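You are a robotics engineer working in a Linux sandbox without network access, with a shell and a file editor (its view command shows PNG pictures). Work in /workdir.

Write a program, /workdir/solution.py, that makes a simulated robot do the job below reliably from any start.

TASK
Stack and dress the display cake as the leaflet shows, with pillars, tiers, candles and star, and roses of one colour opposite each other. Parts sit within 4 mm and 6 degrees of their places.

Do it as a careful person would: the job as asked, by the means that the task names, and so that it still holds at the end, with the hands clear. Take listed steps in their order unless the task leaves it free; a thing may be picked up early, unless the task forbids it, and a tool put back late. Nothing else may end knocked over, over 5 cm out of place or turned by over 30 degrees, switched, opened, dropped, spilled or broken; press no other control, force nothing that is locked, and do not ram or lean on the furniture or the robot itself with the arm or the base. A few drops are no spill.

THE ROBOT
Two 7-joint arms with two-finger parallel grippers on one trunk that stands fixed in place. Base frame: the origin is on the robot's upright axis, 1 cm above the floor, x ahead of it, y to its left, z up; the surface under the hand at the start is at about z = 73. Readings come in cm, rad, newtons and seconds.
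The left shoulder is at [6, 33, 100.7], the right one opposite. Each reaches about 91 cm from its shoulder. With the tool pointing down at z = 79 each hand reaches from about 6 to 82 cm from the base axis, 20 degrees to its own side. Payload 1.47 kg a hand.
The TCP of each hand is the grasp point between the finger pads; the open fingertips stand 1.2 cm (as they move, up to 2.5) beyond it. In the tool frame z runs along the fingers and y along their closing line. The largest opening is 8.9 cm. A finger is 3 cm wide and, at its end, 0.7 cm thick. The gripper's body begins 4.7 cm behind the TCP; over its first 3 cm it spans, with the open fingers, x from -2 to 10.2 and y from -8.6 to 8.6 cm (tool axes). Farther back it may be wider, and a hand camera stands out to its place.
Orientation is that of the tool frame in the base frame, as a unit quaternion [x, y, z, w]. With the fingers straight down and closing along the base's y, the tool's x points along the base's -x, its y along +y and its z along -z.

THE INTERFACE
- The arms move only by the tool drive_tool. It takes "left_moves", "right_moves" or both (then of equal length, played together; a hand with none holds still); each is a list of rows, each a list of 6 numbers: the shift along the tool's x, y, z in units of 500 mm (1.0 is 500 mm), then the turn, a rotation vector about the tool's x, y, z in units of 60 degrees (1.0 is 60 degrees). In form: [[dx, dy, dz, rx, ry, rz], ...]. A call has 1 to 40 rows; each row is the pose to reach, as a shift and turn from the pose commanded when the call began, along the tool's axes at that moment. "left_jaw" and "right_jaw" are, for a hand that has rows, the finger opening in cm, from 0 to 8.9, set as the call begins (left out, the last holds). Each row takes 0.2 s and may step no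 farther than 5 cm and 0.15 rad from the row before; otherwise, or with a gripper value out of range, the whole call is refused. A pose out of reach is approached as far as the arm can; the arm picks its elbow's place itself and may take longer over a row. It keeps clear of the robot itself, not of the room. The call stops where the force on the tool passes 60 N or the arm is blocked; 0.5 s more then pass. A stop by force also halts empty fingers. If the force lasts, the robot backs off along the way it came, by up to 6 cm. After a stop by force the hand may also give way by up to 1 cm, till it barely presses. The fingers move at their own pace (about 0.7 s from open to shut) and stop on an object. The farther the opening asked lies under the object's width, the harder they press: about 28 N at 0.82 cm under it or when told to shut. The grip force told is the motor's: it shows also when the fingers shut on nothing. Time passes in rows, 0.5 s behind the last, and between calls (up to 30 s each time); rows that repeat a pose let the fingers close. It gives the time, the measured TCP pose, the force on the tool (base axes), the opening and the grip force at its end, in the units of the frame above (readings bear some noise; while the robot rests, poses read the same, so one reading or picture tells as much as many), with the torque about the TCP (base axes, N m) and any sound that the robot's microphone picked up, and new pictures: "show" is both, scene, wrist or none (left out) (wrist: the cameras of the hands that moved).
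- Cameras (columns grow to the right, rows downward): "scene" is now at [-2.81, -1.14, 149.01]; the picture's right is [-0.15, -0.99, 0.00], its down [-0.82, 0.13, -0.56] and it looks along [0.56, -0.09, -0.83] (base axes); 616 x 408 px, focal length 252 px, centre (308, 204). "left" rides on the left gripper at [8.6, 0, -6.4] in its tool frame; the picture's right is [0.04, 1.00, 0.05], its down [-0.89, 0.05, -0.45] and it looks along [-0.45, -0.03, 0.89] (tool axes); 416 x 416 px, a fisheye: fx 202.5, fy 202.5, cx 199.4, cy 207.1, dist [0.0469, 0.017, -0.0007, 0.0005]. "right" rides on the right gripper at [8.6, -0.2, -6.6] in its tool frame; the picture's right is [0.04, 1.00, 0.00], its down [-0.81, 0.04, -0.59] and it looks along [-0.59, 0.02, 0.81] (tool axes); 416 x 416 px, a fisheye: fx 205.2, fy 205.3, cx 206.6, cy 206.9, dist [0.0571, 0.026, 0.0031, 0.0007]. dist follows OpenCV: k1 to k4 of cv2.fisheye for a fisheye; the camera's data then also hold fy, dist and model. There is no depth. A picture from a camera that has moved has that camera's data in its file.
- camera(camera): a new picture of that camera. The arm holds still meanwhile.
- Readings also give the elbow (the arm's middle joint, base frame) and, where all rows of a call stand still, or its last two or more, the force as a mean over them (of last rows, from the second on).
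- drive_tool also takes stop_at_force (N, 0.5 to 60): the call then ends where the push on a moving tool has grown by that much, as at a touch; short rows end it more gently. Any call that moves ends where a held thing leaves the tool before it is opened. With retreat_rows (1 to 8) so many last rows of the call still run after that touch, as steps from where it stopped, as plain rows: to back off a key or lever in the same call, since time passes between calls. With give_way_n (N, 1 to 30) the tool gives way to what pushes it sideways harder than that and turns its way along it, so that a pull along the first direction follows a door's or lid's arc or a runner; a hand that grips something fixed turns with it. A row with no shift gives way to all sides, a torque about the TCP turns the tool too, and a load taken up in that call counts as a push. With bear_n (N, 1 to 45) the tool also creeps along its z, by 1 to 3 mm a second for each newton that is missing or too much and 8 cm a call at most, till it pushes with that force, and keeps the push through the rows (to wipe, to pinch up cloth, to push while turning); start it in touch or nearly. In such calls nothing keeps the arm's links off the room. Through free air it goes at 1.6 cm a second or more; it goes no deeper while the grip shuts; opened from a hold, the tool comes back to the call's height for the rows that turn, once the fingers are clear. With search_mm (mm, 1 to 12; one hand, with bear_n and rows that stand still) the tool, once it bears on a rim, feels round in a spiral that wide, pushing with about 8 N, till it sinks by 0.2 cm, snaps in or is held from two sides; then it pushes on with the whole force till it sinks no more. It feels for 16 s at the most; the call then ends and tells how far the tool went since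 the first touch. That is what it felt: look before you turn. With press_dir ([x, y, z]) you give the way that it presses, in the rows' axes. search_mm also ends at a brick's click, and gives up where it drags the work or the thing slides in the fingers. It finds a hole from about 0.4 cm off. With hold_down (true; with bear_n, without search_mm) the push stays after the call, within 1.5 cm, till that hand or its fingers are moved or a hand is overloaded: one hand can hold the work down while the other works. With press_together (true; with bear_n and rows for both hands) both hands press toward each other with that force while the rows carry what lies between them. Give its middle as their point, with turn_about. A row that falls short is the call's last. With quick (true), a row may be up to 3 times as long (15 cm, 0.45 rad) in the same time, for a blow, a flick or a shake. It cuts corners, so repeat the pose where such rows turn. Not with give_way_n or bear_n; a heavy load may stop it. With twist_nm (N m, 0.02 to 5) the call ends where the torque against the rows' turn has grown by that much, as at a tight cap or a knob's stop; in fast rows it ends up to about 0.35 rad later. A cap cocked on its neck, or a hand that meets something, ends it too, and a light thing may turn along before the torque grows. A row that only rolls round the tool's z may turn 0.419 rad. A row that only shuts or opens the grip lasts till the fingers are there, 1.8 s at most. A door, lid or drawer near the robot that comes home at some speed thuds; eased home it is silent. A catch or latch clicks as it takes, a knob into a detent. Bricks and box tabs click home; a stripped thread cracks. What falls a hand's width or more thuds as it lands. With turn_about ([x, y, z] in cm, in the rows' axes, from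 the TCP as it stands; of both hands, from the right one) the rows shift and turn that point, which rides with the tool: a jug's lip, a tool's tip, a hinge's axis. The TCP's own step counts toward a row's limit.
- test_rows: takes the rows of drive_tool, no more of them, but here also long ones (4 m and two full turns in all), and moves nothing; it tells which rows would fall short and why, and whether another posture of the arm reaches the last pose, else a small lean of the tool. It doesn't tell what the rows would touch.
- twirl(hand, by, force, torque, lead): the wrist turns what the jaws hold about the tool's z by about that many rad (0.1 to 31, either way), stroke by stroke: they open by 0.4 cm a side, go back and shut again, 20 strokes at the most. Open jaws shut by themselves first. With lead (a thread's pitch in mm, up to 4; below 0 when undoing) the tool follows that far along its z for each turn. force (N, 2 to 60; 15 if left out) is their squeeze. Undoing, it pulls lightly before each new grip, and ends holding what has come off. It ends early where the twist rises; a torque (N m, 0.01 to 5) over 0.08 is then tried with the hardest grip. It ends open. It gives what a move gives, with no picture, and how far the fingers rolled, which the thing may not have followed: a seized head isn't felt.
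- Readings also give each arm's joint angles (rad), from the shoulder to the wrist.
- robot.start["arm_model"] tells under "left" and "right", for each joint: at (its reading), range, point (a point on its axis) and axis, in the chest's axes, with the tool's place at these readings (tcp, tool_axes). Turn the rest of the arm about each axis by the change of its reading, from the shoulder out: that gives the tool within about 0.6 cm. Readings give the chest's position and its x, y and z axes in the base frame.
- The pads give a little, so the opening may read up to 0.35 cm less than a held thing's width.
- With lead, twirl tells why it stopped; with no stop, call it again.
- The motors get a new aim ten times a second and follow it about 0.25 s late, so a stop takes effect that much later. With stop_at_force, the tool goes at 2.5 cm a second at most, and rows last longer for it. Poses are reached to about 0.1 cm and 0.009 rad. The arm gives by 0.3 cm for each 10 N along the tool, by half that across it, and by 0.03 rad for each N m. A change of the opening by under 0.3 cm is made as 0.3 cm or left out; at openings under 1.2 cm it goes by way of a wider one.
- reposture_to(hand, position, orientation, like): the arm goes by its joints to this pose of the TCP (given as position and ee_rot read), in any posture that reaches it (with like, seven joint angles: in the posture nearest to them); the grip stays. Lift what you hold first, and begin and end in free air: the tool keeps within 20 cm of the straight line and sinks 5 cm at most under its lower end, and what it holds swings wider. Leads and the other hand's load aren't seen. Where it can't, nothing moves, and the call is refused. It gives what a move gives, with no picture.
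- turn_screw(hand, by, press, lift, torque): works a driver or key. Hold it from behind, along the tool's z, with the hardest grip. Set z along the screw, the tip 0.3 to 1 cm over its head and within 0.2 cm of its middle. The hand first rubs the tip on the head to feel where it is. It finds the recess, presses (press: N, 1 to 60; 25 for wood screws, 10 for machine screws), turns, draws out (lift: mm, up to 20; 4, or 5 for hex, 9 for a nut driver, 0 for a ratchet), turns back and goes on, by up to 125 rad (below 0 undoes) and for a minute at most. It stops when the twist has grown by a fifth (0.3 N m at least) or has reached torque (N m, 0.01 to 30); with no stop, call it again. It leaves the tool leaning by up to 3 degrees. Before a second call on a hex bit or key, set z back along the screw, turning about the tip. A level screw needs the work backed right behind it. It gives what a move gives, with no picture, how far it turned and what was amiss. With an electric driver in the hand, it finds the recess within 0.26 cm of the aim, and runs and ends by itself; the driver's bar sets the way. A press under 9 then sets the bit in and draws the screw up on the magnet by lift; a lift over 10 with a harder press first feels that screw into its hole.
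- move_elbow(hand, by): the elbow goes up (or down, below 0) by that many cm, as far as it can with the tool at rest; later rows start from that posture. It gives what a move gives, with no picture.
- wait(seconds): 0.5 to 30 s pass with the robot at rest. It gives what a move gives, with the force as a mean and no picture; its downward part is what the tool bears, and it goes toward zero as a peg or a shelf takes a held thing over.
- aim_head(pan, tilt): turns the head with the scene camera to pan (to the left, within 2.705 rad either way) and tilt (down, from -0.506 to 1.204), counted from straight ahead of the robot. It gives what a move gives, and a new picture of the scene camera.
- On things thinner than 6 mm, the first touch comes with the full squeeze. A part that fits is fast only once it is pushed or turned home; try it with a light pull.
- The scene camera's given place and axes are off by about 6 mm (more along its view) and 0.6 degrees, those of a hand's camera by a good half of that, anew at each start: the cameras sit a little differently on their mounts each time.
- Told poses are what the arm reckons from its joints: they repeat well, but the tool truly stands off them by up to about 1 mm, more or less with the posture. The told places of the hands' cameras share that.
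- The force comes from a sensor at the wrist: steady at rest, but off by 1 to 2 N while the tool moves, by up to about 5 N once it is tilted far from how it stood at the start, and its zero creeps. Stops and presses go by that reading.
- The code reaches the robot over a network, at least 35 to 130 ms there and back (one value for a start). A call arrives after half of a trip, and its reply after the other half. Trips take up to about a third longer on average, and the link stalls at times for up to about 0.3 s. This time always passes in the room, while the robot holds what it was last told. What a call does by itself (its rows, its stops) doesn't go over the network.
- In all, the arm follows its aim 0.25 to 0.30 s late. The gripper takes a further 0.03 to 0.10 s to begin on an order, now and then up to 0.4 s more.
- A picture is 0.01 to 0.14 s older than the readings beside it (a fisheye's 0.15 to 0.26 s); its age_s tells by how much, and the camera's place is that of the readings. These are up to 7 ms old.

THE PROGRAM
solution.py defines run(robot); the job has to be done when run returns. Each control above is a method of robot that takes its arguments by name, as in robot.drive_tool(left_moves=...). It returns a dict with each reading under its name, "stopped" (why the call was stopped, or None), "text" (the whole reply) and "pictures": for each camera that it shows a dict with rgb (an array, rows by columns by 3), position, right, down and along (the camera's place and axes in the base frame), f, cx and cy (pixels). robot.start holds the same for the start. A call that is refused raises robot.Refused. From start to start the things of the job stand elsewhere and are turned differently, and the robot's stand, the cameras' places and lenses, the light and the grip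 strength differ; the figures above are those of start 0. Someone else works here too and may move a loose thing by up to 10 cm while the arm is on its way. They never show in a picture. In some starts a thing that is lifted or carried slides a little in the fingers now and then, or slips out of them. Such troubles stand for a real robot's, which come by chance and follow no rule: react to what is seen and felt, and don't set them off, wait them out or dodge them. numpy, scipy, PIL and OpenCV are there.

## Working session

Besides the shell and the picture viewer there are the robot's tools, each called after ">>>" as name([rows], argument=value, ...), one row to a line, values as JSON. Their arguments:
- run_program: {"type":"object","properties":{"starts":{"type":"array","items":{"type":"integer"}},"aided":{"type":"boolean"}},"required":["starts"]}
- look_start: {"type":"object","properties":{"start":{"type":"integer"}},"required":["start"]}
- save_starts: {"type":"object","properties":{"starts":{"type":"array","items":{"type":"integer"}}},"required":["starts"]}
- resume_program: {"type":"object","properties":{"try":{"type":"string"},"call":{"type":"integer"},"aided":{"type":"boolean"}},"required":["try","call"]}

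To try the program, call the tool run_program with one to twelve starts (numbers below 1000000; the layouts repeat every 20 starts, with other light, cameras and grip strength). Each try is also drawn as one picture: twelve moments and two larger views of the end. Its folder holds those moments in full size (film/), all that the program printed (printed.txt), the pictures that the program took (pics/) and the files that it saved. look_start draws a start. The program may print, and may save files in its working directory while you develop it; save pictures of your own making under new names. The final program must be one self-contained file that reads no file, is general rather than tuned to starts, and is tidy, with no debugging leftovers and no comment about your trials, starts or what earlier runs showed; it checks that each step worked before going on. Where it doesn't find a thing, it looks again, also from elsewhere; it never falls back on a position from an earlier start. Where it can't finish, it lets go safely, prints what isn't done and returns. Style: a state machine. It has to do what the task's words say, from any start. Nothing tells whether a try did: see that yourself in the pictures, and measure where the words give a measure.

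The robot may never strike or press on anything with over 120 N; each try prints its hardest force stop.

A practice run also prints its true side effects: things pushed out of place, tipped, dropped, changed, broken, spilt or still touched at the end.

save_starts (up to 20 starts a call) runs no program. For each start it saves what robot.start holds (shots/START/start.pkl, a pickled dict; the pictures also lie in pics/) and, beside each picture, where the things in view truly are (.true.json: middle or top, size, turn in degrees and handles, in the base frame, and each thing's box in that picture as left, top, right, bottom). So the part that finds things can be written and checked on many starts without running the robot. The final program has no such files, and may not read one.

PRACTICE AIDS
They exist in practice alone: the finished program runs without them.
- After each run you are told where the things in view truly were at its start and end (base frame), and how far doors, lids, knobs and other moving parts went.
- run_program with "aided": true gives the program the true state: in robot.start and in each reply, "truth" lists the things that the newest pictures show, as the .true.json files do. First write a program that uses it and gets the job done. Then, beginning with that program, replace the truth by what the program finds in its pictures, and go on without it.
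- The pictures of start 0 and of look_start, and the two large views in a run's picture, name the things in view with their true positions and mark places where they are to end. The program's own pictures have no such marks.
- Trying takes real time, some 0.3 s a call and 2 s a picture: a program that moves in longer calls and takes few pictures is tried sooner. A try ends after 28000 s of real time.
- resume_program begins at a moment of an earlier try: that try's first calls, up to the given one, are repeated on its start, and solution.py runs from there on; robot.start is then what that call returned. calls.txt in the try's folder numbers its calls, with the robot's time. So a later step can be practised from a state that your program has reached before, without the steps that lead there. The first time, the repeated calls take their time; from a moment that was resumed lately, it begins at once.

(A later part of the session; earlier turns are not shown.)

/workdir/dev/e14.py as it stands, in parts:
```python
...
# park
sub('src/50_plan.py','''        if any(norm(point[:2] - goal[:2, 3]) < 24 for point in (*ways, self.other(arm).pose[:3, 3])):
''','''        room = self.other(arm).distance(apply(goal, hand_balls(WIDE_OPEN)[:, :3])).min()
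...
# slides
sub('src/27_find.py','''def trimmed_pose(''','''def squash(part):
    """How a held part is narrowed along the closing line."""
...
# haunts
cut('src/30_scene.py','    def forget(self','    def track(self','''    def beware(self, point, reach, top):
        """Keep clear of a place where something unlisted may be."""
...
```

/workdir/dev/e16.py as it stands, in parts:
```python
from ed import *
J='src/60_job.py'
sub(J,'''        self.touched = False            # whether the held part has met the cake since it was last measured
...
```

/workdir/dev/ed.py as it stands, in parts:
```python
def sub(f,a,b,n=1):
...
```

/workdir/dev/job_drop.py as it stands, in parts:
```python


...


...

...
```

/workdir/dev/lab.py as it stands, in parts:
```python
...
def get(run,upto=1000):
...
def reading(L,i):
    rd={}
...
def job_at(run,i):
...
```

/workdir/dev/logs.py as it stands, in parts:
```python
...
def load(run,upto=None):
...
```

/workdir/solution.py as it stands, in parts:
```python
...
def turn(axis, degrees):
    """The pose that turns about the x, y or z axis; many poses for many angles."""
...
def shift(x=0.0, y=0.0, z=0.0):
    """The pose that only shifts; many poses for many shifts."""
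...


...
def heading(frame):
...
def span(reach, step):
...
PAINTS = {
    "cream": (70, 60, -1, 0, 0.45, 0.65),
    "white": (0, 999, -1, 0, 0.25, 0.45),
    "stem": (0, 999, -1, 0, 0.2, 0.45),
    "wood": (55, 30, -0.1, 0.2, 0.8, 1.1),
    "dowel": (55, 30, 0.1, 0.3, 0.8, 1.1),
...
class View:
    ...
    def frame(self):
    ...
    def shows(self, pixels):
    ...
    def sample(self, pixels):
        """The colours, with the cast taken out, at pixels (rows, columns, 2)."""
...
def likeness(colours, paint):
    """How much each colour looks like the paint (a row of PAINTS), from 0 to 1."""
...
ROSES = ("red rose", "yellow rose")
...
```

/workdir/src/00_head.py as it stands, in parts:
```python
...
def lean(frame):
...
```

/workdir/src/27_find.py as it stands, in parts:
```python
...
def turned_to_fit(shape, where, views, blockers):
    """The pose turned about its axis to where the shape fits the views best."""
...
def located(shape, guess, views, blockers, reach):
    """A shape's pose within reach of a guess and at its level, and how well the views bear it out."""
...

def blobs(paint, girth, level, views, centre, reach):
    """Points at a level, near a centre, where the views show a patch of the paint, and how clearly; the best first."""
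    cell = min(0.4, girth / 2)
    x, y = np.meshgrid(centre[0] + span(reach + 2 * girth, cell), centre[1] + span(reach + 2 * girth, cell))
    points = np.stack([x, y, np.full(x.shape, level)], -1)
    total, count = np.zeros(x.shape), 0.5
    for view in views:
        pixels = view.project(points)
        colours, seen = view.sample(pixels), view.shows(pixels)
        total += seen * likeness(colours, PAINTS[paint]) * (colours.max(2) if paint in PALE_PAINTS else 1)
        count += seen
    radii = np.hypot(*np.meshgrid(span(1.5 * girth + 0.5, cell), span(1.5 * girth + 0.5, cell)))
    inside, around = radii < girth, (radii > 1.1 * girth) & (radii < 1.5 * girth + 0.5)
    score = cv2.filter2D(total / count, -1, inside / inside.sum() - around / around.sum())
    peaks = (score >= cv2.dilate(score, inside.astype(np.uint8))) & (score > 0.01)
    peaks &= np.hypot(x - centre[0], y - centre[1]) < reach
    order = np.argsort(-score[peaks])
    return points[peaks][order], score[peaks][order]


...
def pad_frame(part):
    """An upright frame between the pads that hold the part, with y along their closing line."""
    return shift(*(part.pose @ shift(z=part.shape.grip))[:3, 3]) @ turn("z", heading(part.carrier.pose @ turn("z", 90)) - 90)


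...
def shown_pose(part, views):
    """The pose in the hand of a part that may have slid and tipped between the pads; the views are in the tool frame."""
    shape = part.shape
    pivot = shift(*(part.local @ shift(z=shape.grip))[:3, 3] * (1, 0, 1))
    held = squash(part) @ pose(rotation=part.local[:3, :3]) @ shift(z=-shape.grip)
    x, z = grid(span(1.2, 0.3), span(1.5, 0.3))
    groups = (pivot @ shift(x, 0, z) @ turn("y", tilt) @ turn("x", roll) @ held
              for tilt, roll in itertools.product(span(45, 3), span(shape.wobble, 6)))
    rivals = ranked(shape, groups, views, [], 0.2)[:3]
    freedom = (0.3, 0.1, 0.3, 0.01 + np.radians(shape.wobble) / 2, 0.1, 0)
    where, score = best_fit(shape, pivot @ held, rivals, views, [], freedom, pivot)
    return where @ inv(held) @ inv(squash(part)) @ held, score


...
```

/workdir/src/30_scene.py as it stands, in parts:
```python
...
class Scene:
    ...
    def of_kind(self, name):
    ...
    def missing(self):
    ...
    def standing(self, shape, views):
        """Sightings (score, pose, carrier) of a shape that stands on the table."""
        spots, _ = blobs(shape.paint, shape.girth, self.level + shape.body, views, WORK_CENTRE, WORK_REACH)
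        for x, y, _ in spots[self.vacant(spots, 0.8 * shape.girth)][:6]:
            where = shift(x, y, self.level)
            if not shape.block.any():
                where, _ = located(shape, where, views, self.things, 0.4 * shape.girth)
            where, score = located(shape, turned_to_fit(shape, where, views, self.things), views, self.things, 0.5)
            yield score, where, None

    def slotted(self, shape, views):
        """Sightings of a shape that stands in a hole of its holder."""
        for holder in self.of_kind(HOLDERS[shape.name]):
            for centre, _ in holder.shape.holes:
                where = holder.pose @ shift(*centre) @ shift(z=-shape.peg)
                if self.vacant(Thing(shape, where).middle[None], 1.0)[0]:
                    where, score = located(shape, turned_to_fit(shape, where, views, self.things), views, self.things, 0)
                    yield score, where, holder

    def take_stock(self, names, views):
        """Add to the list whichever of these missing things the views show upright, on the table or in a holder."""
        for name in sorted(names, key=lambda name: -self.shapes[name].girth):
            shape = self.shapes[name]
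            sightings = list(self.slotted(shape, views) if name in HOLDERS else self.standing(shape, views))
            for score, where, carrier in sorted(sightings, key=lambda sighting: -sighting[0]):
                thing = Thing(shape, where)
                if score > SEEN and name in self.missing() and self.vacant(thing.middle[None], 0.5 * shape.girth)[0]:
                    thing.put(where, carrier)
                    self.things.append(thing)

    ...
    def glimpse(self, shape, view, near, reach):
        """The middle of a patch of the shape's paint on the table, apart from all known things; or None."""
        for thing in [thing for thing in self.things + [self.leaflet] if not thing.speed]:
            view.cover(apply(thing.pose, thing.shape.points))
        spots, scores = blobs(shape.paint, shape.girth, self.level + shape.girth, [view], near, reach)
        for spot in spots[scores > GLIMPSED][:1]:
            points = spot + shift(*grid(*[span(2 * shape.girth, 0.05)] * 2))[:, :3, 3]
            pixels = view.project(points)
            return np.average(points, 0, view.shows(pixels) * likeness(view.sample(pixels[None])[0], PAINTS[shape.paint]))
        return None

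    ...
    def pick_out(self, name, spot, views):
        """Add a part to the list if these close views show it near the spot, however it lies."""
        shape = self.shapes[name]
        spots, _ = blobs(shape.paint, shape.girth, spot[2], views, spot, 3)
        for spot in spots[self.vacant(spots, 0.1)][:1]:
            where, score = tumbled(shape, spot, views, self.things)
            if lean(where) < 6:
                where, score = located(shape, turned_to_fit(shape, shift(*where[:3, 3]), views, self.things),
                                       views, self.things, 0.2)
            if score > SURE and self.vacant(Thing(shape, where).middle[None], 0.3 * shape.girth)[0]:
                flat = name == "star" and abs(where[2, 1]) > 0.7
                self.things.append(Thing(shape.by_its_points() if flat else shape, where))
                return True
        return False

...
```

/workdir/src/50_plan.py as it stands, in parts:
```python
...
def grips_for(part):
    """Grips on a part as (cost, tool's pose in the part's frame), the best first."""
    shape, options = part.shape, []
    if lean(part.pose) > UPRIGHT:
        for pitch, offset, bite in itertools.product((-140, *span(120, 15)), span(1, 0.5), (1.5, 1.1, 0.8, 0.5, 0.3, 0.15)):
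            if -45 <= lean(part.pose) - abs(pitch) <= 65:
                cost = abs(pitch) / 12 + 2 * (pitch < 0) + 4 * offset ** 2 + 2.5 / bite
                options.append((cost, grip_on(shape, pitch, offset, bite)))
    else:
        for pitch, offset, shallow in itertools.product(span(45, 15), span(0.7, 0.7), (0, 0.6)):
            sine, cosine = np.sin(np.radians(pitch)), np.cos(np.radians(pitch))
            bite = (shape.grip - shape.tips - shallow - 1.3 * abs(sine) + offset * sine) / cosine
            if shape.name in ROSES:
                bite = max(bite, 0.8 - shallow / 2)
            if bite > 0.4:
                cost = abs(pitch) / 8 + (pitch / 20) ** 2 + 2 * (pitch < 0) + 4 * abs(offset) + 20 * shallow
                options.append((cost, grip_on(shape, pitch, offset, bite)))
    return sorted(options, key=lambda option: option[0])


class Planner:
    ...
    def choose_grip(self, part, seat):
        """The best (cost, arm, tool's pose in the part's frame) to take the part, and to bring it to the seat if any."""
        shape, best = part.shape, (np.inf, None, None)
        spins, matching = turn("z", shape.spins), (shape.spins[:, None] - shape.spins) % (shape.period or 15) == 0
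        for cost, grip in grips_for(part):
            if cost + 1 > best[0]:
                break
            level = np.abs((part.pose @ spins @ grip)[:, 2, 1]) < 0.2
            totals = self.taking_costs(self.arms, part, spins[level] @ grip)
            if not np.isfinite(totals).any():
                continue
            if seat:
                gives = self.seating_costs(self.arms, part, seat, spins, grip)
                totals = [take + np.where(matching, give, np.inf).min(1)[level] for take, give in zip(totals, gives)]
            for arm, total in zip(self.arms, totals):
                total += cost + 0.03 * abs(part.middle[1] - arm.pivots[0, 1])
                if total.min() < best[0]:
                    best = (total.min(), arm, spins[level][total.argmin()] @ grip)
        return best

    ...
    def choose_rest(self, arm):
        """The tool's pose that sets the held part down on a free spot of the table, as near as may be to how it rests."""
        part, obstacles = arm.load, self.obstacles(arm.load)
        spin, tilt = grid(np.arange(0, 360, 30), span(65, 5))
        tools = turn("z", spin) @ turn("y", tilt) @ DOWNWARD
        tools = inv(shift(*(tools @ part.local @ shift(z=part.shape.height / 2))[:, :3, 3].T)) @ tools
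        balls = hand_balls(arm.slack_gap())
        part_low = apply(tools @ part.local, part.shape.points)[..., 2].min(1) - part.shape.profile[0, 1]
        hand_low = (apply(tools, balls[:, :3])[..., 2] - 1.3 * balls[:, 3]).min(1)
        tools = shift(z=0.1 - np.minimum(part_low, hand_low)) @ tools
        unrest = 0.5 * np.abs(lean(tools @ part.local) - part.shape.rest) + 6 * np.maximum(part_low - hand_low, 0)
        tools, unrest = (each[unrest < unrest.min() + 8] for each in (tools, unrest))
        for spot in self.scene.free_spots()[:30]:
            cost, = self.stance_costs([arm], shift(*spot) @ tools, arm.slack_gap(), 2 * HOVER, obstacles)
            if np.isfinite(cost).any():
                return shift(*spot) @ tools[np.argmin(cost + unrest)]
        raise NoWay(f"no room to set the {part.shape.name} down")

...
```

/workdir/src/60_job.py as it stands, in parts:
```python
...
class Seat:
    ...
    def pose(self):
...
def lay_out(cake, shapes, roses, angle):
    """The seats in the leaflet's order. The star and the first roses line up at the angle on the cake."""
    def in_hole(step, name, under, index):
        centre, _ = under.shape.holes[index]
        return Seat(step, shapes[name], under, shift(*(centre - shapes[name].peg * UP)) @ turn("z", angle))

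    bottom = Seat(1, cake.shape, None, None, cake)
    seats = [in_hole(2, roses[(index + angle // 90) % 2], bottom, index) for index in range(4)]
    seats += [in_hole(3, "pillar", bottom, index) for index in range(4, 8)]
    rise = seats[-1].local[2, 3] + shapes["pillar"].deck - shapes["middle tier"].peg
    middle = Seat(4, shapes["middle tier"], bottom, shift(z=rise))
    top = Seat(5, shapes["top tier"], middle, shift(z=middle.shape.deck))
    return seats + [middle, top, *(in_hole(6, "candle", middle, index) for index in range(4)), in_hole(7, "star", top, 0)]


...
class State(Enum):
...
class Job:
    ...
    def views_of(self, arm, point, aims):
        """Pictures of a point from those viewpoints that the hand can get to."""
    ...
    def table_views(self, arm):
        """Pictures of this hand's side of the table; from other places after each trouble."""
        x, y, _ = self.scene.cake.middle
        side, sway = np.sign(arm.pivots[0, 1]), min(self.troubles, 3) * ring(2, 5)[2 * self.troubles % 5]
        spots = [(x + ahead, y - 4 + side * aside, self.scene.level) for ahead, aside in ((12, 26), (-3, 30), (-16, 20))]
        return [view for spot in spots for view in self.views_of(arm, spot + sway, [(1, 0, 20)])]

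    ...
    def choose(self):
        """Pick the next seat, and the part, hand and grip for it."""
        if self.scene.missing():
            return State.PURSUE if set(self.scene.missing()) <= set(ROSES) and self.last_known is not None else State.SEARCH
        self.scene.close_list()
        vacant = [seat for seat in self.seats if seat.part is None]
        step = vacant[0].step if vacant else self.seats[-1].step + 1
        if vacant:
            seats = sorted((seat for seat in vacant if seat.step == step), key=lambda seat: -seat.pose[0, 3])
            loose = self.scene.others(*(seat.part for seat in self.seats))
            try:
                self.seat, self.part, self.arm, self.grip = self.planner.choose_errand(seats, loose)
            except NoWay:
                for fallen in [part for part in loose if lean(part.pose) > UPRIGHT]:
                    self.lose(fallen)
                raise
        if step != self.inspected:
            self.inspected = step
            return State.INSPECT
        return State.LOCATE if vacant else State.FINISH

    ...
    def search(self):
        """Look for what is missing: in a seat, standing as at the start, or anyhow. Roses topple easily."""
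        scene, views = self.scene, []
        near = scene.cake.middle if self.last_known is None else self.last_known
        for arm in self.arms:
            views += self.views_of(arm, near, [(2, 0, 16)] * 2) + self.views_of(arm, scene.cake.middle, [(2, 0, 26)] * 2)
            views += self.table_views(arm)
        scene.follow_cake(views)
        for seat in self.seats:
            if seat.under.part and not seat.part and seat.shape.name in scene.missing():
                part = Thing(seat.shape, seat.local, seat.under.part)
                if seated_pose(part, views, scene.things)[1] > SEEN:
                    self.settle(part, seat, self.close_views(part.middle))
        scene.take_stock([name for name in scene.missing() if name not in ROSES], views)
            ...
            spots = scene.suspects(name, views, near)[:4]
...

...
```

```bash
cd /workdir && cat > dev/e17.py <<'EOF'
from ed import *
F,S,P,J='src/27_find.py','src/30_scene.py','src/50_plan.py','src/60_job.py'
sub(F,'''    return shift(*(part.pose @ shift(z=part.shape.grip))[:3, 3]) @ turn("z", heading(part.carrier.pose @ turn("z", 90)) - 90)
''','''    pinched = (part.pose @ shift(z=part.shape.grip))[:3, 3]
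    return shift(*pinched) @ turn("z", heading(part.carrier.pose @ turn("z", 90)) - 90)
''')
sub(F,'''"""The pose in the hand of a part that may have slid and tipped between the pads; the views are in the tool frame."""''',
 '''"""The pose in the hand of a part that may have slid and tipped between the pads, from views in the tool frame."""''')
sub(F,'''def blobs(paint,''','''def upright_pose(shape, foot, views, blockers, reach):
    """The pose of a shape that stands near a point, turned anyhow, and how well the views bear it out."""
    return located(shape, turned_to_fit(shape, foot, views, blockers), views, blockers, reach)


def blobs(paint,''')
sub(S,'''            where, score = located(shape, turned_to_fit(shape, where, views, self.things), views, self.things, 0.5)
            yield score, where, None''','''            yield *upright_pose(shape, where, views, self.things, 0.5), None''')
sub(S,'''                    where, score = located(shape, turned_to_fit(shape, where, views, self.things), views, self.things, 0)
                    yield score, where, holder''','''                    yield *upright_pose(shape, where, views, self.things, 0), holder''')
sub(S,'Sightings (score, pose, carrier)','Sightings (pose, score, carrier)')
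sub(S,'for score, where, carrier in sorted(sightings, key=lambda sighting: -sighting[0]):','for where, score, carrier in sorted(sightings, key=lambda sighting: -sighting[1]):')
sub(S,'''                where, score = located(shape, turned_to_fit(shape, shift(*where[:3, 3]), views, self.things),
                                       views, self.things, 0.2)
''','''                where, score = upright_pose(shape, shift(*where[:3, 3]), views, self.things, 0.2)
''')
sub(S,'''            return np.average(points, 0, view.shows(pixels) * likeness(view.sample(pixels[None])[0], PAINTS[shape.paint]))
''','''            painted = likeness(view.sample(pixels[None])[0], PAINTS[shape.paint])
            return np.average(points, 0, view.shows(pixels) * painted)
''')
sub(P,'''        for pitch, offset, bite in itertools.product((-140, *span(120, 15)), span(1, 0.5), (1.5, 1.1, 0.8, 0.5, 0.3, 0.15)):
''','''        bites = (1.5, 1.1, 0.8, 0.5, 0.3, 0.15)
        for pitch, offset, bite in itertools.product((-140, *span(120, 15)), span(1, 0.5), bites):
''')
sub(P,'''"""The best (cost, arm, tool's pose in the part's frame) to take the part, and to bring it to the seat if any."""''',
 '''"""The best (cost, arm, tool's pose in the part's frame) to take the part and bring it to the seat, if any."""''')
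sub(P,'''"""The tool's pose that sets the held part down on a free spot of the table, as near as may be to how it rests."""''',
 '''"""The tool's pose that sets the held part down on a free spot of the table, much as it will rest there."""''')
sub(J,'''    return seats + [middle, top, *(in_hole(6, "candle", middle, index) for index in range(4)), in_hole(7, "star", top, 0)]
''','''    candles = [in_hole(6, "candle", middle, index) for index in range(4)]
    return seats + [middle, top, *candles, in_hole(7, "star", top, 0)]
''')
sub(J,'''        x, y, _ = self.scene.cake.middle
''','''        x, y, z = self.scene.cake.pose[:3, 3]
''')
sub(J,'y - 4 + side * aside, self.scene.level)','y - 4 + side * aside, z)')
sub(J,'''        if self.scene.missing():
            return State.PURSUE if set(self.scene.missing()) <= set(ROSES) and self.last_known is not None else State.SEARCH
''','''        missing = set(self.scene.missing())
        if missing:
            return State.PURSUE if missing <= set(ROSES) and self.last_known is not None else State.SEARCH
''')
sub(J,'''            views += self.views_of(arm, near, [(2, 0, 16)] * 2) + self.views_of(arm, scene.cake.middle, [(2, 0, 26)] * 2)
            views += self.table_views(arm)
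''','''            views += self.views_of(arm, near, [(2, 0, 16)] * 2)
            views += self.views_of(arm, scene.cake.middle, [(2, 0, 26)] * 2) + self.table_views(arm)
''')
EOF
cd dev && python e17.py && cd .. && awk 'length>120 {print FILENAME": "FNR": "length": "$0}' src/*.py; python --version; sed -i "s/^KINDS_TO_DROP = .*/KINDS_TO_DROP = ('middle tier', 'top tier')/" dev/job_drop.py; ./build.sh harness job_run job_drop; python -m pyflakes solution.py 2>&1 | head; ls runs | tail -3; cat dev/lab.py; cat dev/pp.py; cat dev/logs.py
```

```text
Python 3.13.15
2238 solution.py
python3.13: No module named pyflakes
031_start17
031_start3
031_start6
import glob, sys, time
import logs
exec(''.join(open(f).read() for f in sorted(glob.glob('/workdir/src/*.py'))))
exec(open('/workdir/dev/harness.py').read())
np.set_printoptions(precision=2,suppress=True,linewidth=170)
def get(run,upto=1000):
    L=logs.load(run,upto); cams={c:Camera(c,np.eye(4),np.ones(3)) for c in('scene','left','right')}; V=[]
    for e in L:
        if e[0]=='note' and e[2]=='cams':
            for c,(m,g) in e[3]['v'].items(): cams[c].mount,cams[c].gains=m,g
    for i,tag,c,p,rd,tr in logs.shots(L):
        v=View(p,cams[c]); v.i,v.tag,v.rd,v.truth=i,tag,rd,tr
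        v.tools={h:pose(rd[h+'_position'],Rotation.from_quat(rd[h+'_ee_rot']).as_matrix()) for h in('left','right')}
        if c!='scene':
            v.tool=v.tools[c]
            for hull in hand_hulls(rd[c+'_finger_gap']): v.cover(apply(v.tool,hull))
        V.append(v)
    return L,V,cams
def truths(V):
    th={}
    for v in V:
        for t in v.truth or []:
            if t['name'] in NAMES: th[(t['name'],round(t['centre'][0]/2),round(t['centre'][1]/2))]=t
    return list(th.values())
def tpose(t): return shift(*t['centre'][:2],t['foot_top_z'][0])@turn('z',t['yaw'])
def overlay(v,items,size=400,blockers=(),crop=True,gam=0.7,mask=False):
    uv=[v.project(apply(P,Outline(sh,P,v,[b for b in blockers if norm(b.pose-P)>1e-6]).points)) for sh,P in items]; uv=np.vstack(uv) if uv else np.zeros((0,2))
    if crop and len(uv): m=(uv.max(0)+uv.min(0))/2; w=(uv.max(0)-uv.min(0)).max()*.68+8
    else: m=np.array(v.rgb.shape[1::-1])/2; w=208
    k=size/2/w*(1 if v.fisheye is None else -1)
    src=v.rgb*v.camera.gains
    if mask: src=src+(1-v.usable[...,None])*np.array([0,0,.25])
    im=cv2.warpAffine(src[...,::-1].astype(np.float32),np.array([[k,0,size/2-k*m[0]],[0,k,size/2-k*m[1]]]),(size,size),flags=cv2.INTER_CUBIC)
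    im=(255*im.clip(0,1)**gam).astype(np.uint8)
    for p in size/2+k*(uv-m):
        x,y=np.round(p).astype(int)
        if 0<=x<size and 0<=y<size: im[y:y+2,x:x+2]=(0,255,0)
    cv2.putText(im,f'{v.i} {v.tag}',(3,12),0,0.4,(0,255,255),1)
    return im
SURV=['007_start0']+[f'008_start{i}' for i in range(1,13)]+[f'009_start{i}' for i in range(13,18)]+['007_start18','009_start19']
def surveyed(run):
    import pickle
    S={**pickle.load(open('scenes0.pkl','rb')),**pickle.load(open('scenes1.pkl','rb'))}
    L,V,cams=get(run); sc,c2=S[run]
    for h in cams: cams[h].mount,cams[h].gains=c2[h].mount,c2[h].gains
    return sc,V
def state_at(L,i,after=True):
    rng=range(i,len(L)) if after else range(i,-1,-1)
    return next(L[j][3] for j in rng if L[j][0]=='note' and L[j][2]=='state')
_SH={}
def things_of(st):
    k=st['scale']
    if k not in _SH: _SH[k]={n:Shape(n,k) for n in KINDS}
    T=[Thing(_SH[k][n],P) for n,P,c in st['things']]
    return T,(T[st['part']] if st['part'] is not None else None)
def reading(L,i):
    rd={}
    for x in L[:i+1]:
        if x[0]!='note' and 'refused' not in x[3]: rd.update(x[3])
    return rd
_surveyed=surveyed
def surveyed(run):
    sc,V=_surveyed(run); sc.table=Thing(Solid((200,200,0,-100,0)),shift(z=sc.__dict__['level']))
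    sc.shapes={n:Shape(n,sc.cake.shape.scale) for n in KINDS}
    for t in sc.things: t.shape=sc.shapes[t.shape.name]
    sc.haunts,sc.area=[],None; sc.close_list()
    return sc,V
def job_at(run,i):
    "a Job on a fake robot, in the state noted at or before log index i"
    import pickle
    from fake import Fake
    L=pickle.load(open(f'/workdir/runs/{run}/log.pkl','rb')); st=state_at(L,i,False); rd=reading(L,i)
    fk=Fake(L[0][3],None); job=Job(fk); rd.pop('pictures',None); fk.state.update(rd); job.link.reading.update(rd)
    T,p=things_of(st); sc=job.scene; sc.things=T; sc.shapes=_SH[st['scale']]; sc.cake=T[0]; sc.table.local=shift(z=st['level'])
    room=next(e[3] for e in L if e[0]=='note' and e[2]=='room')
    sc.leaflet=Thing(Leaflet(room['leaflet'][1]),room['leaflet'][0]); sc.wall=room['wall']
    s0=next(e[3] for e in L if e[0]=='note' and e[2]=='state' and e[3]['state']=='CHOOSE' and e[3]['next']=='LOCATE')
    sc.things=things_of(s0)[0]; sc.close_list(); sc.things=T
    for a in job.arms: a.commanded=a.pose
    job.arm=next(a for a in job.arms if a.side==st['arm']); job.part,job.grip=p,st['grip']
    if p and st['things'][st['part']][2]: p.put(p.pose,job.arm); job.arm.load=p
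    if st['seat'] is not None: job.seat=Seat(0,p and p.shape,Seat(0,None,None,None,sc.cake),inv(sc.cake.pose)@st['seat'])
    return job,L
"pp.py run a b cols scale [step]: sheet of the pictures that a plain run took"
import sys,glob,cv2,logs,re
run,a,b,cols,sc=sys.argv[1],int(sys.argv[2]),int(sys.argv[3]),int(sys.argv[4]),float(sys.argv[5])
fs=sorted((int(re.search(r'/(\d+)_\w+.png',f)[1]),f) for f in glob.glob(f'/workdir/runs/{run}/pics/*.png'))
ims=[]
for i,f in [x for x in fs if a<=x[0]<=b][::int(sys.argv[6]) if len(sys.argv)>6 else 1]:
    im=cv2.imread(f)[::-1,::-1][40:376,40:376]; im=cv2.resize(im,None,fx=sc,fy=sc,interpolation=cv2.INTER_AREA if sc<1 else cv2.INTER_CUBIC)
    im=(255*(im/255)**.7).astype('uint8'); cv2.putText(im,f.split('/')[-1][:-4],(3,14),0,.45,(0,255,0),1); ims.append(im)
logs.sheet(ims,cols)
import pickle, cv2, numpy as np, glob, re, sys
def load(run,upto=None):
    L=pickle.load(open(f'/workdir/runs/{run}/log.pkl','rb'))[:upto]
    for e in L:
        if isinstance(e[3],dict):
            for p in (e[3].get('pictures') or {}).values(): p['rgb']=cv2.imdecode(p['rgb'],1)
    return L
def shots(L):
    "list of (index, tag, camera, picture, reading, truth)"
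    rd={}; out=[]
    for i,(name,tag,kw,r) in enumerate(L):
        if name=='note' or 'refused' in r: continue
        rd={**rd,**r}
        for c,p in (r.get('pictures') or {}).items(): out.append((i,tag,c,p,rd,r.get('truth')))
    return out
def sheet(ims,cols,out='/workdir/pics/m.png'):
    H=max(i.shape[0] for i in ims);W=max(i.shape[1] for i in ims)
    ims=[cv2.copyMakeBorder(i,0,H-i.shape[0],0,W-i.shape[1],0) for i in ims]
    while len(ims)%cols: ims.append(ims[0]*0)
    cv2.imwrite(out,np.vstack([np.hstack(ims[i:i+cols]) for i in range(0,len(ims),cols)]))
if __name__=='__main__':
    ims=[]
    for run in sys.argv[1].split(','):
      for i,tag,c,p,rd,tr in shots(load(run)):
        if re.search(sys.argv[2],f'{i} {tag} {c}'):
            im=p['rgb'][...,::-1]
            im=im[::-1,::-1] if c!='scene' else im[:,100:516]
            if len(sys.argv)>5:
                x0,y0,x1,y1=map(int,sys.argv[5].split(',')); im=im[y0:y1,x0:x1]
            sc=float(sys.argv[4]); im=cv2.resize(im,None,fx=sc,fy=sc,interpolation=cv2.INTER_CUBIC if sc>=1 else cv2.INTER_AREA); cv2.putText(im,f'{i} {tag} {c[0]}',(3,14),0,0.45,(0,255,0),1); ims.append(im)
    sheet(ims,int(sys.argv[3]))
```

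>>> run_program(starts=[1,4,8,13], aided=true)

```text
start 1: the program ran to its end; ended at 1624 s after 841 calls; force stops 0; side effects: none; picture: runs/032_start1/film.png
truly, at the start (base frame, cm): bottom cake tier middle [58.2, -5.3, 78.5], turned -91.0 degrees; cake pillar middle [41.5, 22.2, 80.0], turned -78.0 degrees; cake pillar middle [47.2, 23.1, 80.0], turned 68.0 degrees; cake pillar middle [42.5, 16.5, 80.0], turned -47.0 degrees; cake pillar middle [48.1, 17.4, 80.0], turned -58.0 degrees; yellow sugar rose middle [76.6, -25.3, 76.7], turned 45.0 degrees; red sugar rose middle [71.7, 0.3, 76.7], turned -132.0 degrees; yellow sugar rose middle [75.0, -5.9, 76.7], turned 33.0 degrees; red sugar rose middle [76.4, -31.3, 76.7], turned 26.0 degrees; middle cake tier middle [59.1, 18.0, 79.1], turned -69.0 degrees; top cake tier middle [39.8, 5.0, 77.2], turned -47.0 degrees; cake candle middle [57.9, -20.4, 79.8], turned 4.0 degrees; cake candle middle [57.9, -25.2, 79.8], turned -32.0 degrees; cake candle middle [63.7, -20.5, 79.8], turned -41.0 degrees; cake candle middle [63.6, -30.1, 79.8], turned 137.0 degrees; star topper middle [63.6, -25.3, 79.8], turned 31.0 degrees
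truly, at the end (base frame, cm): bottom cake tier middle [58.2, -5.3, 78.5], turned -91.0 degrees; cake pillar middle [55.3, -2.4, 82.9], turned -78.0 degrees; cake pillar middle [55.2, -8.1, 82.9], turned 80.0 degrees; cake pillar middle [60.9, -8.2, 82.9], turned -47.0 degrees; cake pillar middle [61.1, -2.5, 82.9], turned -61.0 degrees; yellow sugar rose middle [64.5, -5.4, 82.1], turned 48.0 degrees; red sugar rose middle [58.1, -11.6, 82.1], turned -110.0 degrees; yellow sugar rose middle [51.8, -5.2, 82.1], turned 33.0 degrees; red sugar rose middle [58.2, 1.1, 82.1], turned 29.0 degrees; middle cake tier middle [76.7, 17.1, 78.8], turned -88.0 degrees; top cake tier middle [39.8, 5.0, 77.2], turned -47.0 degrees; cake candle middle [57.9, -20.4, 79.8], turned 4.0 degrees; cake candle middle [57.9, -25.2, 79.8], turned -32.0 degrees; cake candle middle [63.7, -20.5, 79.8], turned -41.0 degrees; cake candle middle [63.6, -30.1, 79.8], turned 137.0 degrees; star topper middle [63.6, -25.3, 79.8], turned 31.0 degrees
DROP middle tier 466; aim: the middle tier has left the fingers
  @ 469 471; locate: the middle tier is no longer where it was
  @ 533 539; choose: no hand can bring the middle tier to its seat
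  @ 614 614; choose: no hand can bring the middle tier to its seat
  @ 685 685; choose: no hand can bring the middle tier to its seat
  @ 753 753; choose: no hand can bring the middle tier to its seat
  @ 824 824; choose: no hand can bring the middle tier to its seat
  @ 891 891; choose: no hand can bring the middle tier to its seat
  @ 946 946; choose: no hand can bring the middle tier to its seat
  @ 948 948; choose: no hand can bring the middle tier to its seat
  @ 950 950; choose: no hand can bring the middle tier to its seat
  @ 952 952; choose: no hand can bring the middle tier to its seat
  @ 954 954; choose: no hand can bring the middle tier to its seat
  @ 956 956; choose: no hand can bring the middle tier to its seat
  @ 958 958; choose: no hand can bring the middle tier to its seat
  @ 960 960; choose: no hand can bring the middle tier to its seat
  @ 962 962; choose: no hand can bring the middle tier to its seat
  @ 964 964; choose: no hand can bring the middle tier to its seat
  @ 966 966; choose: no hand can bring the middle tier to its seat
  @ 968 968; choose: no hand can bring the middle tier to its seat
Not done: middle tier, top tier, candle, candle, candle, candle, star

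start 4: the program ran to its end; ended at 729 s after 432 calls; force stops 0; side effects: none; picture: runs/032_start4/film.png
truly, at the start (base frame, cm): bottom cake tier middle [53.3, -3.4, 76.6], turned 93.0 degrees; cake pillar middle [60.5, 22.1, 78.1], turned -78.0 degrees; cake pillar middle [66.3, 22.7, 78.1], turned 68.0 degrees; cake pillar middle [61.2, 16.4, 78.1], turned 145.0 degrees; cake pillar middle [66.9, 17.0, 78.1], turned -92.0 degrees; yellow sugar rose middle [36.2, -1.2, 74.9], turned -133.0 degrees; red sugar rose middle [62.1, -14.8, 74.9], turned 9.0 degrees; yellow sugar rose middle [42.9, -21.3, 74.9], turned 130.0 degrees; red sugar rose middle [60.0, -41.0, 74.9], turned 134.0 degrees; middle cake tier middle [46.7, 16.4, 77.2], turned -94.0 degrees; top cake tier middle [40.8, -29.9, 75.3], turned 97.0 degrees; cake candle middle [60.4, -21.4, 77.9], turned 64.0 degrees; cake candle middle [60.1, -26.2, 77.9], turned 135.0 degrees; cake candle middle [66.2, -21.9, 77.9], turned -37.0 degrees; cake candle middle [65.4, -31.4, 77.9], turned 123.0 degrees; star topper middle [65.8, -26.6, 77.9], turned -102.0 degrees
truly, at the end (base frame, cm): bottom cake tier middle [53.3, -3.4, 76.6], turned 93.0 degrees; cake pillar middle [50.6, -6.4, 81.0], turned -93.0 degrees; cake pillar middle [50.3, -0.7, 81.0], turned 44.0 degrees; cake pillar middle [56.3, -6.2, 81.0], turned -95.0 degrees; yellow sugar rose middle [46.9, -3.7, 80.2], turned -136.0 degrees; red sugar rose middle [53.6, -9.8, 80.2], turned 19.0 degrees; red sugar rose middle [52.9, 2.9, 80.2], turned 151.0 degrees; middle cake tier middle [53.4, -1.6, 88.3], turned -88.0 degrees; top cake tier middle [40.8, -29.9, 75.3], turned 97.0 degrees; cake candle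 middle [60.4, -21.4, 77.9], turned 64.0 degrees; cake candle middle [60.1, -26.2, 77.9], turned 135.0 degrees; cake candle middle [66.2, -21.9, 77.9], turned -37.0 degrees; cake candle middle [65.4, -31.4, 77.9], turned 123.0 degrees; star topper middle [65.8, -26.6, 77.9], turned -102.0 degrees; candy stick middle [38.9, 41.5, 76.3], turned 38.0 degrees; lollipop middle [45.5, 42.3, 76.8], turned -73.0 degrees
DROP middle tier 442; aim: the middle tier has left the fingers
  @ 445 447; choose: no hand can bring the middle tier to its seat
  @ 512 512; choose: no hand can bring the middle tier to its seat
  @ 514 514; choose: no hand can bring the middle tier to its seat
  @ 516 516; choose: no hand can bring the middle tier to its seat
  @ 518 518; choose: no hand can bring the middle tier to its seat
  @ 520 520; choose: no hand can bring the middle tier to its seat
  @ 522 522; choose: no hand can bring the middle tier to its seat
  @ 524 524; choose: no hand can bring the middle tier to its seat
  @ 526 526; choose: no hand can bring the middle tier to its seat
  @ 528 528; choose: no hand can bring the middle tier to its seat
  @ 530 530; choose: no hand can bring the middle tier to its seat
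  @ 532 532; choose: no hand can bring the middle tier to its seat
  @ 534 534; choose: no hand can bring the middle tier to its seat
  @ 536 536; choose: no hand can bring the middle tier to its seat
  @ 538 538; choose: no hand can bring the middle tier to its seat
  @ 540 540; choose: no hand can bring the middle tier to its seat
  @ 542 542; choose: no hand can bring the middle tier to its seat
  @ 544 544; choose: no hand can bring the middle tier to its seat
  @ 546 546; choose: no hand can bring the middle tier to its seat
Not done: middle tier, top tier, candle, candle, candle, candle, star

start 8: the program ran to its end; ended at 1367 s after 858 calls; force stops 0; side effects: none; picture: runs/032_start8/film.png
truly, at the start (base frame, cm): bottom cake tier middle [57.2, -8.9, 78.0], turned -100.0 degrees; cake pillar middle [59.5, 17.9, 79.7], turned 5.0 degrees; cake pillar middle [65.2, 20.8, 79.7], turned 179.0 degrees; cake pillar middle [62.4, 12.2, 79.7], turned 22.0 degrees; cake pillar middle [68.1, 15.1, 79.7], turned 126.0 degrees; red sugar rose middle [67.9, -24.1, 76.0], turned -52.0 degrees; yellow sugar rose middle [42.9, 5.5, 76.0], turned -9.0 degrees; red sugar rose middle [47.5, -41.6, 76.0], turned -113.0 degrees; yellow sugar rose middle [43.1, -13.0, 76.0], turned -20.0 degrees; middle cake tier middle [45.5, 19.7, 78.6], turned -73.0 degrees; top cake tier middle [38.4, -23.3, 76.5], turned -162.0 degrees; cake candle middle [53.0, -24.4, 79.4], turned 20.0 degrees; cake candle middle [53.0, -29.7, 79.4], turned 133.0 degrees; cake candle middle [59.3, -24.3, 79.4], turned 91.0 degrees; cake candle middle [59.5, -35.0, 79.4], turned -79.0 degrees; star topper middle [59.4, -29.6, 79.4], turned -14.0 degrees
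truly, at the end (base frame, cm): bottom cake tier middle [57.2, -8.9, 78.0], turned -100.0 degrees; cake pillar middle [59.7, -12.6, 82.9], turned 4.0 degrees; cake pillar middle [53.4, -11.5, 82.9], turned 35.0 degrees; cake pillar middle [54.5, -5.3, 82.9], turned 125.0 degrees; yellow sugar rose middle [58.3, -2.0, 82.0], turned -12.0 degrees; red sugar rose middle [50.2, -7.7, 82.0], turned -96.0 degrees; yellow sugar rose middle [55.9, -15.8, 82.0], turned 89.0 degrees; middle cake tier middle [57.1, -8.9, 91.0], turned -100.0 degrees; top cake tier middle [57.1, -9.0, 95.2], turned -157.0 degrees; cake candle middle [56.4, -13.2, 95.3], turned 55.0 degrees; cake candle middle [57.8, -4.7, 95.3], turned -14.0 degrees; cake candle middle [52.8, -8.2, 95.3], turned 36.0 degrees; cake candle middle [61.4, -9.6, 95.3], turned -43.0 degrees; star topper middle [57.1, -9.0, 100.2], turned -100.0 degrees; pick holder middle [52.9, -29.8, 75.5], turned -89.0 degrees; candy stick middle [55.4, 39.8, 77.0], turned 101.0 degrees
DROP middle tier 515; aim: the middle tier has left the fingers
  @ 518 520; DROP top tier 656; aim: the top tier has left the fingers
  @ 661 663; The cake is stacked and dressed.

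start 13: the program ran to its end; ended at 2429 s after 1254 calls; force stops 1, the hardest at 60 N; side effects: none; picture: runs/032_start13/film.png
truly, at the start (base frame, cm): bottom cake tier middle [54.3, -0.6, 78.3], turned -89.0 degrees; cake pillar middle [37.9, 25.0, 79.8], turned 57.0 degrees; cake pillar middle [43.8, 24.7, 79.8], turned -82.0 degrees; cake pillar middle [37.6, 19.1, 79.8], turned -9.0 degrees; cake pillar middle [43.5, 18.8, 79.8], turned -140.0 degrees; yellow sugar rose middle [53.3, -38.7, 76.5], turned -69.0 degrees; red sugar rose middle [71.0, -17.6, 76.5], turned -82.0 degrees; yellow sugar rose middle [46.5, -35.2, 76.5], turned -112.0 degrees; red sugar rose middle [68.4, -37.5, 76.5], turned -70.0 degrees; middle cake tier middle [59.6, 21.9, 78.9], turned -61.0 degrees; top cake tier middle [36.5, -4.7, 76.9], turned 174.0 degrees; cake candle middle [57.1, -17.6, 79.6], turned -173.0 degrees; cake candle middle [58.3, -22.4, 79.6], turned 63.0 degrees; cake candle middle [62.8, -16.1, 79.6], turned 63.0 degrees; cake candle middle [65.3, -25.7, 79.6], turned -50.0 degrees; star topper middle [64.0, -20.9, 79.6], turned 71.0 degrees
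truly, at the end (base frame, cm): bottom cake tier middle [54.3, -0.7, 78.3], turned -89.0 degrees; cake pillar middle [51.3, 2.3, 82.8], turned 54.0 degrees; cake pillar middle [57.2, 2.3, 82.8], turned -84.0 degrees; cake pillar middle [51.3, -3.6, 82.8], turned -11.0 degrees; cake pillar middle [57.3, -3.6, 82.8], turned -140.0 degrees; yellow sugar rose middle [47.7, -0.7, 82.0], turned 26.0 degrees; red sugar rose middle [54.3, -7.1, 82.0], turned 37.0 degrees; yellow sugar rose middle [60.7, -0.6, 82.0], turned -140.0 degrees; red sugar rose middle [54.2, 5.8, 82.0], turned -86.0 degrees; middle cake tier middle [82.6, 30.3, 78.6], turned 117.0 degrees; top cake tier middle [36.5, -4.7, 76.9], turned 174.0 degrees; cake candle middle [57.1, -17.6, 79.6], turned -173.0 degrees; cake candle middle [58.3, -22.4, 79.6], turned 63.0 degrees; cake candle middle [62.8, -16.1, 79.6], turned 63.0 degrees; cake candle middle [65.3, -25.7, 79.6], turned -50.0 degrees; star topper middle [64.0, -20.9, 79.6], turned 71.0 degrees
DROP middle tier 452; aim: the middle tier has left the fingers
  @ 455 457; grasp: the hand met something on its way to the middle tier
  @ 605 607; locate: the middle tier is no longer where it was
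  @ 611 615; locate: the left arm was stopped (left hand): the force on the tool passed its limit at 60 N (the readings are from after the stop); the commanded pose is now the measured one
  @ 694 697; grasp: the hand met something on its way to the middle tier
  @ 704 706; locate: the middle tier is no longer where it was
  @ 710 714; grasp: the hand met something on its way to the middle tier
  @ 801 803; grasp: the hand met something on its way to the middle tier
  @ 810 812; grasp: the hand met something on its way to the middle tier
  @ 819 821; grasp: the hand met something on its way to the middle tier
  @ 832 834; locate: the middle tier is no longer where it was
  @ 838 842; grasp: the hand met something on its way to the middle tier
  @ 930 932; locate: the middle tier is no longer where it was
  @ 936 940; grasp: the hand met something on its way to the middle tier
  @ 1026 1028; locate: the middle tier is no longer where it was
  @ 1032 1034; locate: the middle tier is no longer where it was
  @ 1118 1123; choose: no hand can bring the middle tier to its seat
  @ 1201 1201; choose: no hand can bring the middle tier to its seat
  @ 1272 1272; choose: no hand can bring the middle tier to its seat
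  @ 1340 1340; choose: no hand can bring the middle tier to its seat
Not done: middle tier, top tier, candle, candle, candle, candle, star
```

```bash
cd /workdir && ls runs/032_start1/film | head -20; python - <<'EOF'
import cv2,glob,numpy as np
ims=[]
for r in (1,4,13):
    fs=sorted(glob.glob(f'/workdir/runs/032_start{r}/film/*.png'))
    print(r,[f.split('/')[-1] for f in fs][-3:], cv2.imread(fs[-1]).shape, cv2.imread(f'/workdir/runs/032_start{r}/film.png').shape)
EOF
grep -l "left the fingers" runs/*/printed.txt | while read f; do echo $f $(grep -c DROP $f) $(grep -o "the [a-z ]* has left the fingers" $f | tr '\n' ';'); done
```

```text
00_0s.png
01_53s.png
02_103s.png
03_148s.png
04_241s.png
05_375s.png
06_518s.png
07_792s.png
08_951s.png
09_1116s.png
10_1397s.png
11_1624s.png
1 ['09_1116s.png', '10_1397s.png', '11_1624s.png'] (400, 640, 3) (1000, 1280, 3)
4 ['09_467s.png', '10_611s.png', '11_729s.png'] (400, 640, 3) (1000, 1280, 3)
13 ['09_1592s.png', '10_2063s.png', '11_2429s.png'] (400, 640, 3) (1000, 1280, 3)
runs/026_start59/printed.txt 0 the red rose has left the fingers;
runs/031_start0/printed.txt 2 the pillar has left the fingers;the candle has left the fingers;
runs/031_start10/printed.txt 1 the pillar has left the fingers;
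runs/031_start14/printed.txt 3 the pillar has left the fingers;the candle has left the fingers;the star has left the fingers;
runs/031_start17/printed.txt 1 the pillar has left the fingers;
runs/031_start3/printed.txt 3 the pillar has left the fingers;the candle has left the fingers;the star has left the fingers;
runs/031_start6/printed.txt 1 the pillar has left the fingers;
runs/032_start1/printed.txt 1 the middle tier has left the fingers;
runs/032_start13/printed.txt 1 the middle tier has left the fingers;
runs/032_start4/printed.txt 1 the middle tier has left the fingers;
runs/032_start8/printed.txt 2 the middle tier has left the fingers;the top tier has left the fingers;
```

```bash
cd /workdir && python - <<'EOF'
import cv2,glob,numpy as np
ims=[cv2.imread(f'/workdir/runs/032_start{r}/film.png')[600:] for r in (1,4,13)]
cv2.imwrite('pics/m.png',np.vstack(ims))
EOF
ls runs | sed 's/_.*//' | uniq -c | tr '\n' ' '; grep -h -o "[a-z]*: the [a-z ]* \(is not to be seen in the fingers\|has left\|slipped\)[a-z ]*" runs/0[0-2]*/printed.txt | sort | uniq -c; grep -l "left the tool\|leaves the tool\|held thing" runs/*/printed.txt
```

```text
      1 002       1 003       1 004       1 005       1 006       2 007      12 008       6 009       3 010       6 011       6 012       5 013       1 014      10 015       2 016       1 017       2 018       1 019       3 020       3 021       3 022      12 023       1 024      12 025       8 026       3 027       1 028       1 029       1 030       6 031       4 032       1 aim: the red rose has left the fingers
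      2 examine: the pillar is not to be seen in the fingers
runs/015_start34/printed.txt
runs/023_start31/printed.txt
runs/025_start48/printed.txt
```

View /workdir/pics/m.png

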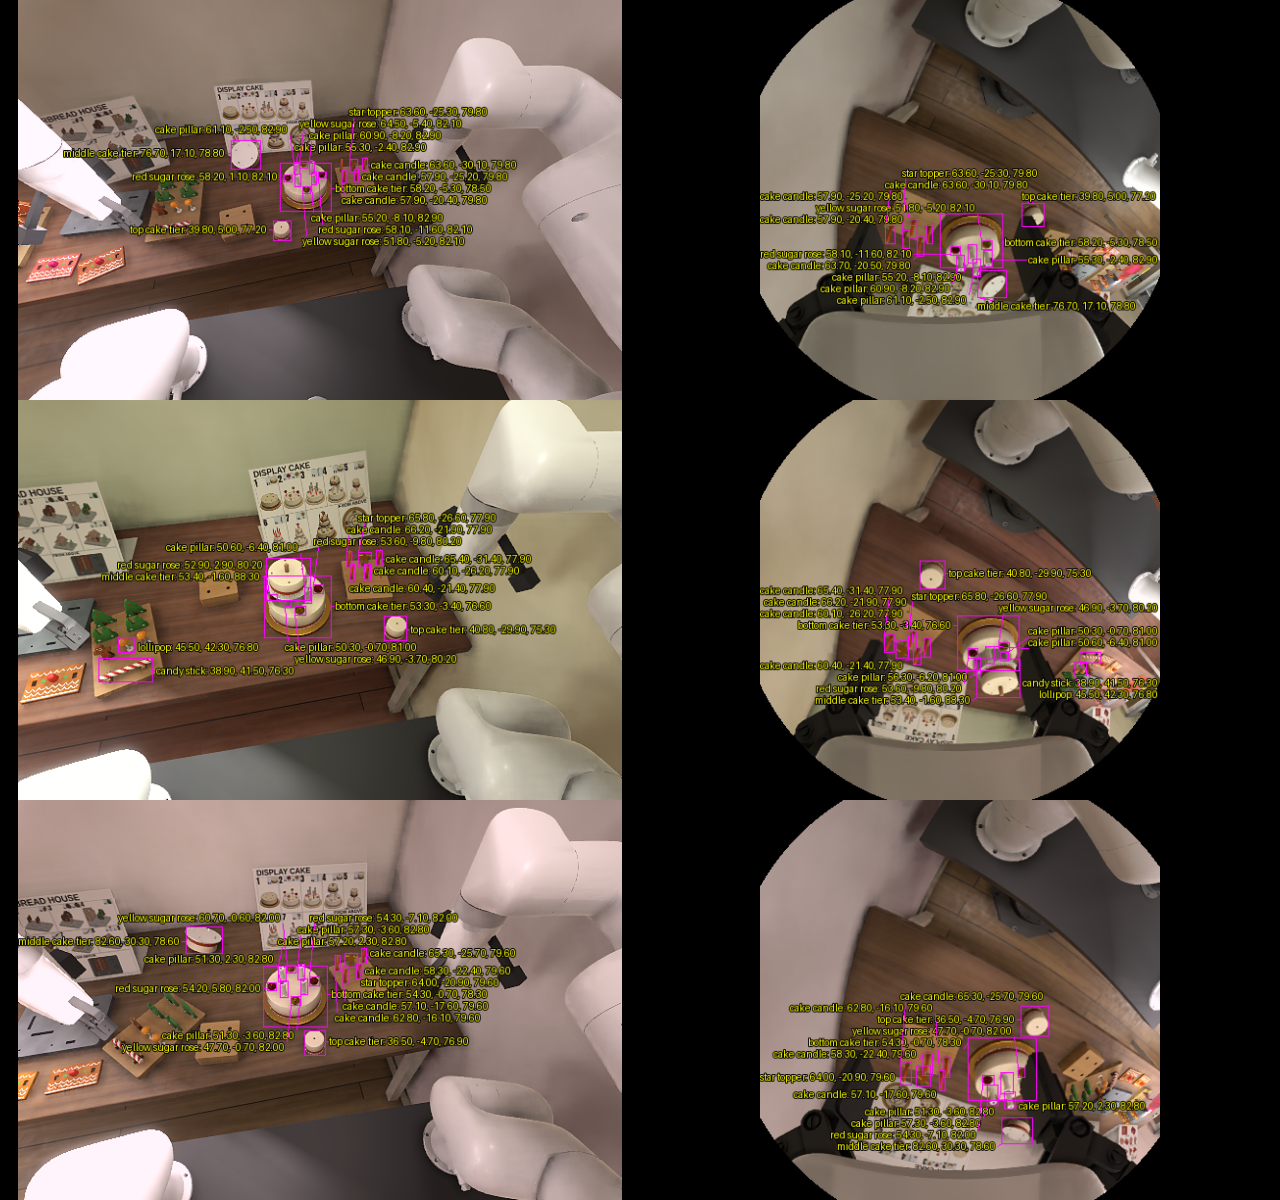

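```bash
cd /workdir/dev && cat > t70.py <<'EOF'
from lab import *
import pickle,os
for f in sorted(glob.glob('/workdir/runs/0[012]*/log.pkl')):
    run=f.split('/')[-2]
    if int(run[:3])<10: continue
    L=pickle.load(open(f,'rb'))
    out=[]
    for i,e in enumerate(L):
        if e[0]!='note' and e[3].get('stopped') and 'left the' in str(e[3]['stopped'])+'':
            h=e[2].get('hand') or ('left' if 'left_moves' in e[2] else 'right')
            prev=reading(L,i-1)
            out.append((i,e[0],e[1],prev[h+'_position'],e[3][h+'_position'],e[2].get('position')))
    done=[e[1] for e in L if e[0]!='note'][-1]
    if out: print(run,len(L),out)
print(len(glob.glob('/workdir/runs/0[12]*/log.pkl')))
job,L=job_at('032_start4',512)
m=job.scene.of_kind('middle tier')[0]; print(m.pose, lean(m.pose), job.seat.pose)
EOF
python t70.py
```

```text
011_start4 444 [(401, 'drive_tool', 'grasp top tier', [40.85, -29.96, 76.53], [40.85, -29.96, 76.58], None)]
012_start2 769 [(492, 'drive_tool', 'grasp top tier', [42.22, 3.18, 77.74], [42.19, 3.2, 77.81], None)]
013_start16 870 [(417, 'drive_tool', 'grasp middle tier', [38.72, 24.98, 83.31], [38.72, 25.0, 83.31], None), (419, 'drive_tool', 'grasp middle tier', [38.72, 25.0, 83.31], [38.77, 25.01, 85.83], None), (485, 'drive_tool', 'grasp middle tier', [38.74, 25.03, 83.33], [38.73, 25.03, 83.32], None), (487, 'drive_tool', 'grasp middle tier', [38.73, 25.03, 83.32], [38.8, 24.99, 85.82], None)]
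015_start34 777 [(408, 'reposture_to', 'carry middle tier', [43.03, -24.57, 84.77], [43.1, -24.55, 96.92], [43.03, -24.57, 96.77]), (526, 'drive_tool', 'grasp top tier', [29.79, -13.77, 76.82], [29.79, -13.79, 76.69], None)]
023_start30 1550 [(880, 'drive_tool', 'grasp middle tier', [54.53, 16.01, 83.31], [54.56, 15.98, 85.78], None)]
023_start31 1026 [(517, 'reposture_to', 'carry middle tier', [48.32, 4.75, 108.61], [49.69, -1.29, 103.14], [49.8482945885786, -3.953020998412767, 99.95324371272802])]
023_start35 1069 [(613, 'drive_tool', 'grasp top tier', [25.94, -15.05, 78.31], [25.94, -15.04, 78.26], None)]
025_start48 907 [(500, 'reposture_to', 'carry middle tier', [45.53, 19.73, 85.88], [45.7, 20.07, 96.66], [45.53, 19.73, 97.88])]
68
[[  0.87  -0.49   0.     7.3 ]
 [  0.49   0.87   0.   -33.09]
 [  0.     0.     1.    73.11]
 [  0.     0.     0.     1.  ]] 1.2074182697257333e-06 [[ 1.   -0.    0.   53.31]
 [ 0.    1.    0.   -3.49]
 [ 0.    0.    1.   84.18]
 [ 0.    0.    0.    1.  ]]
```

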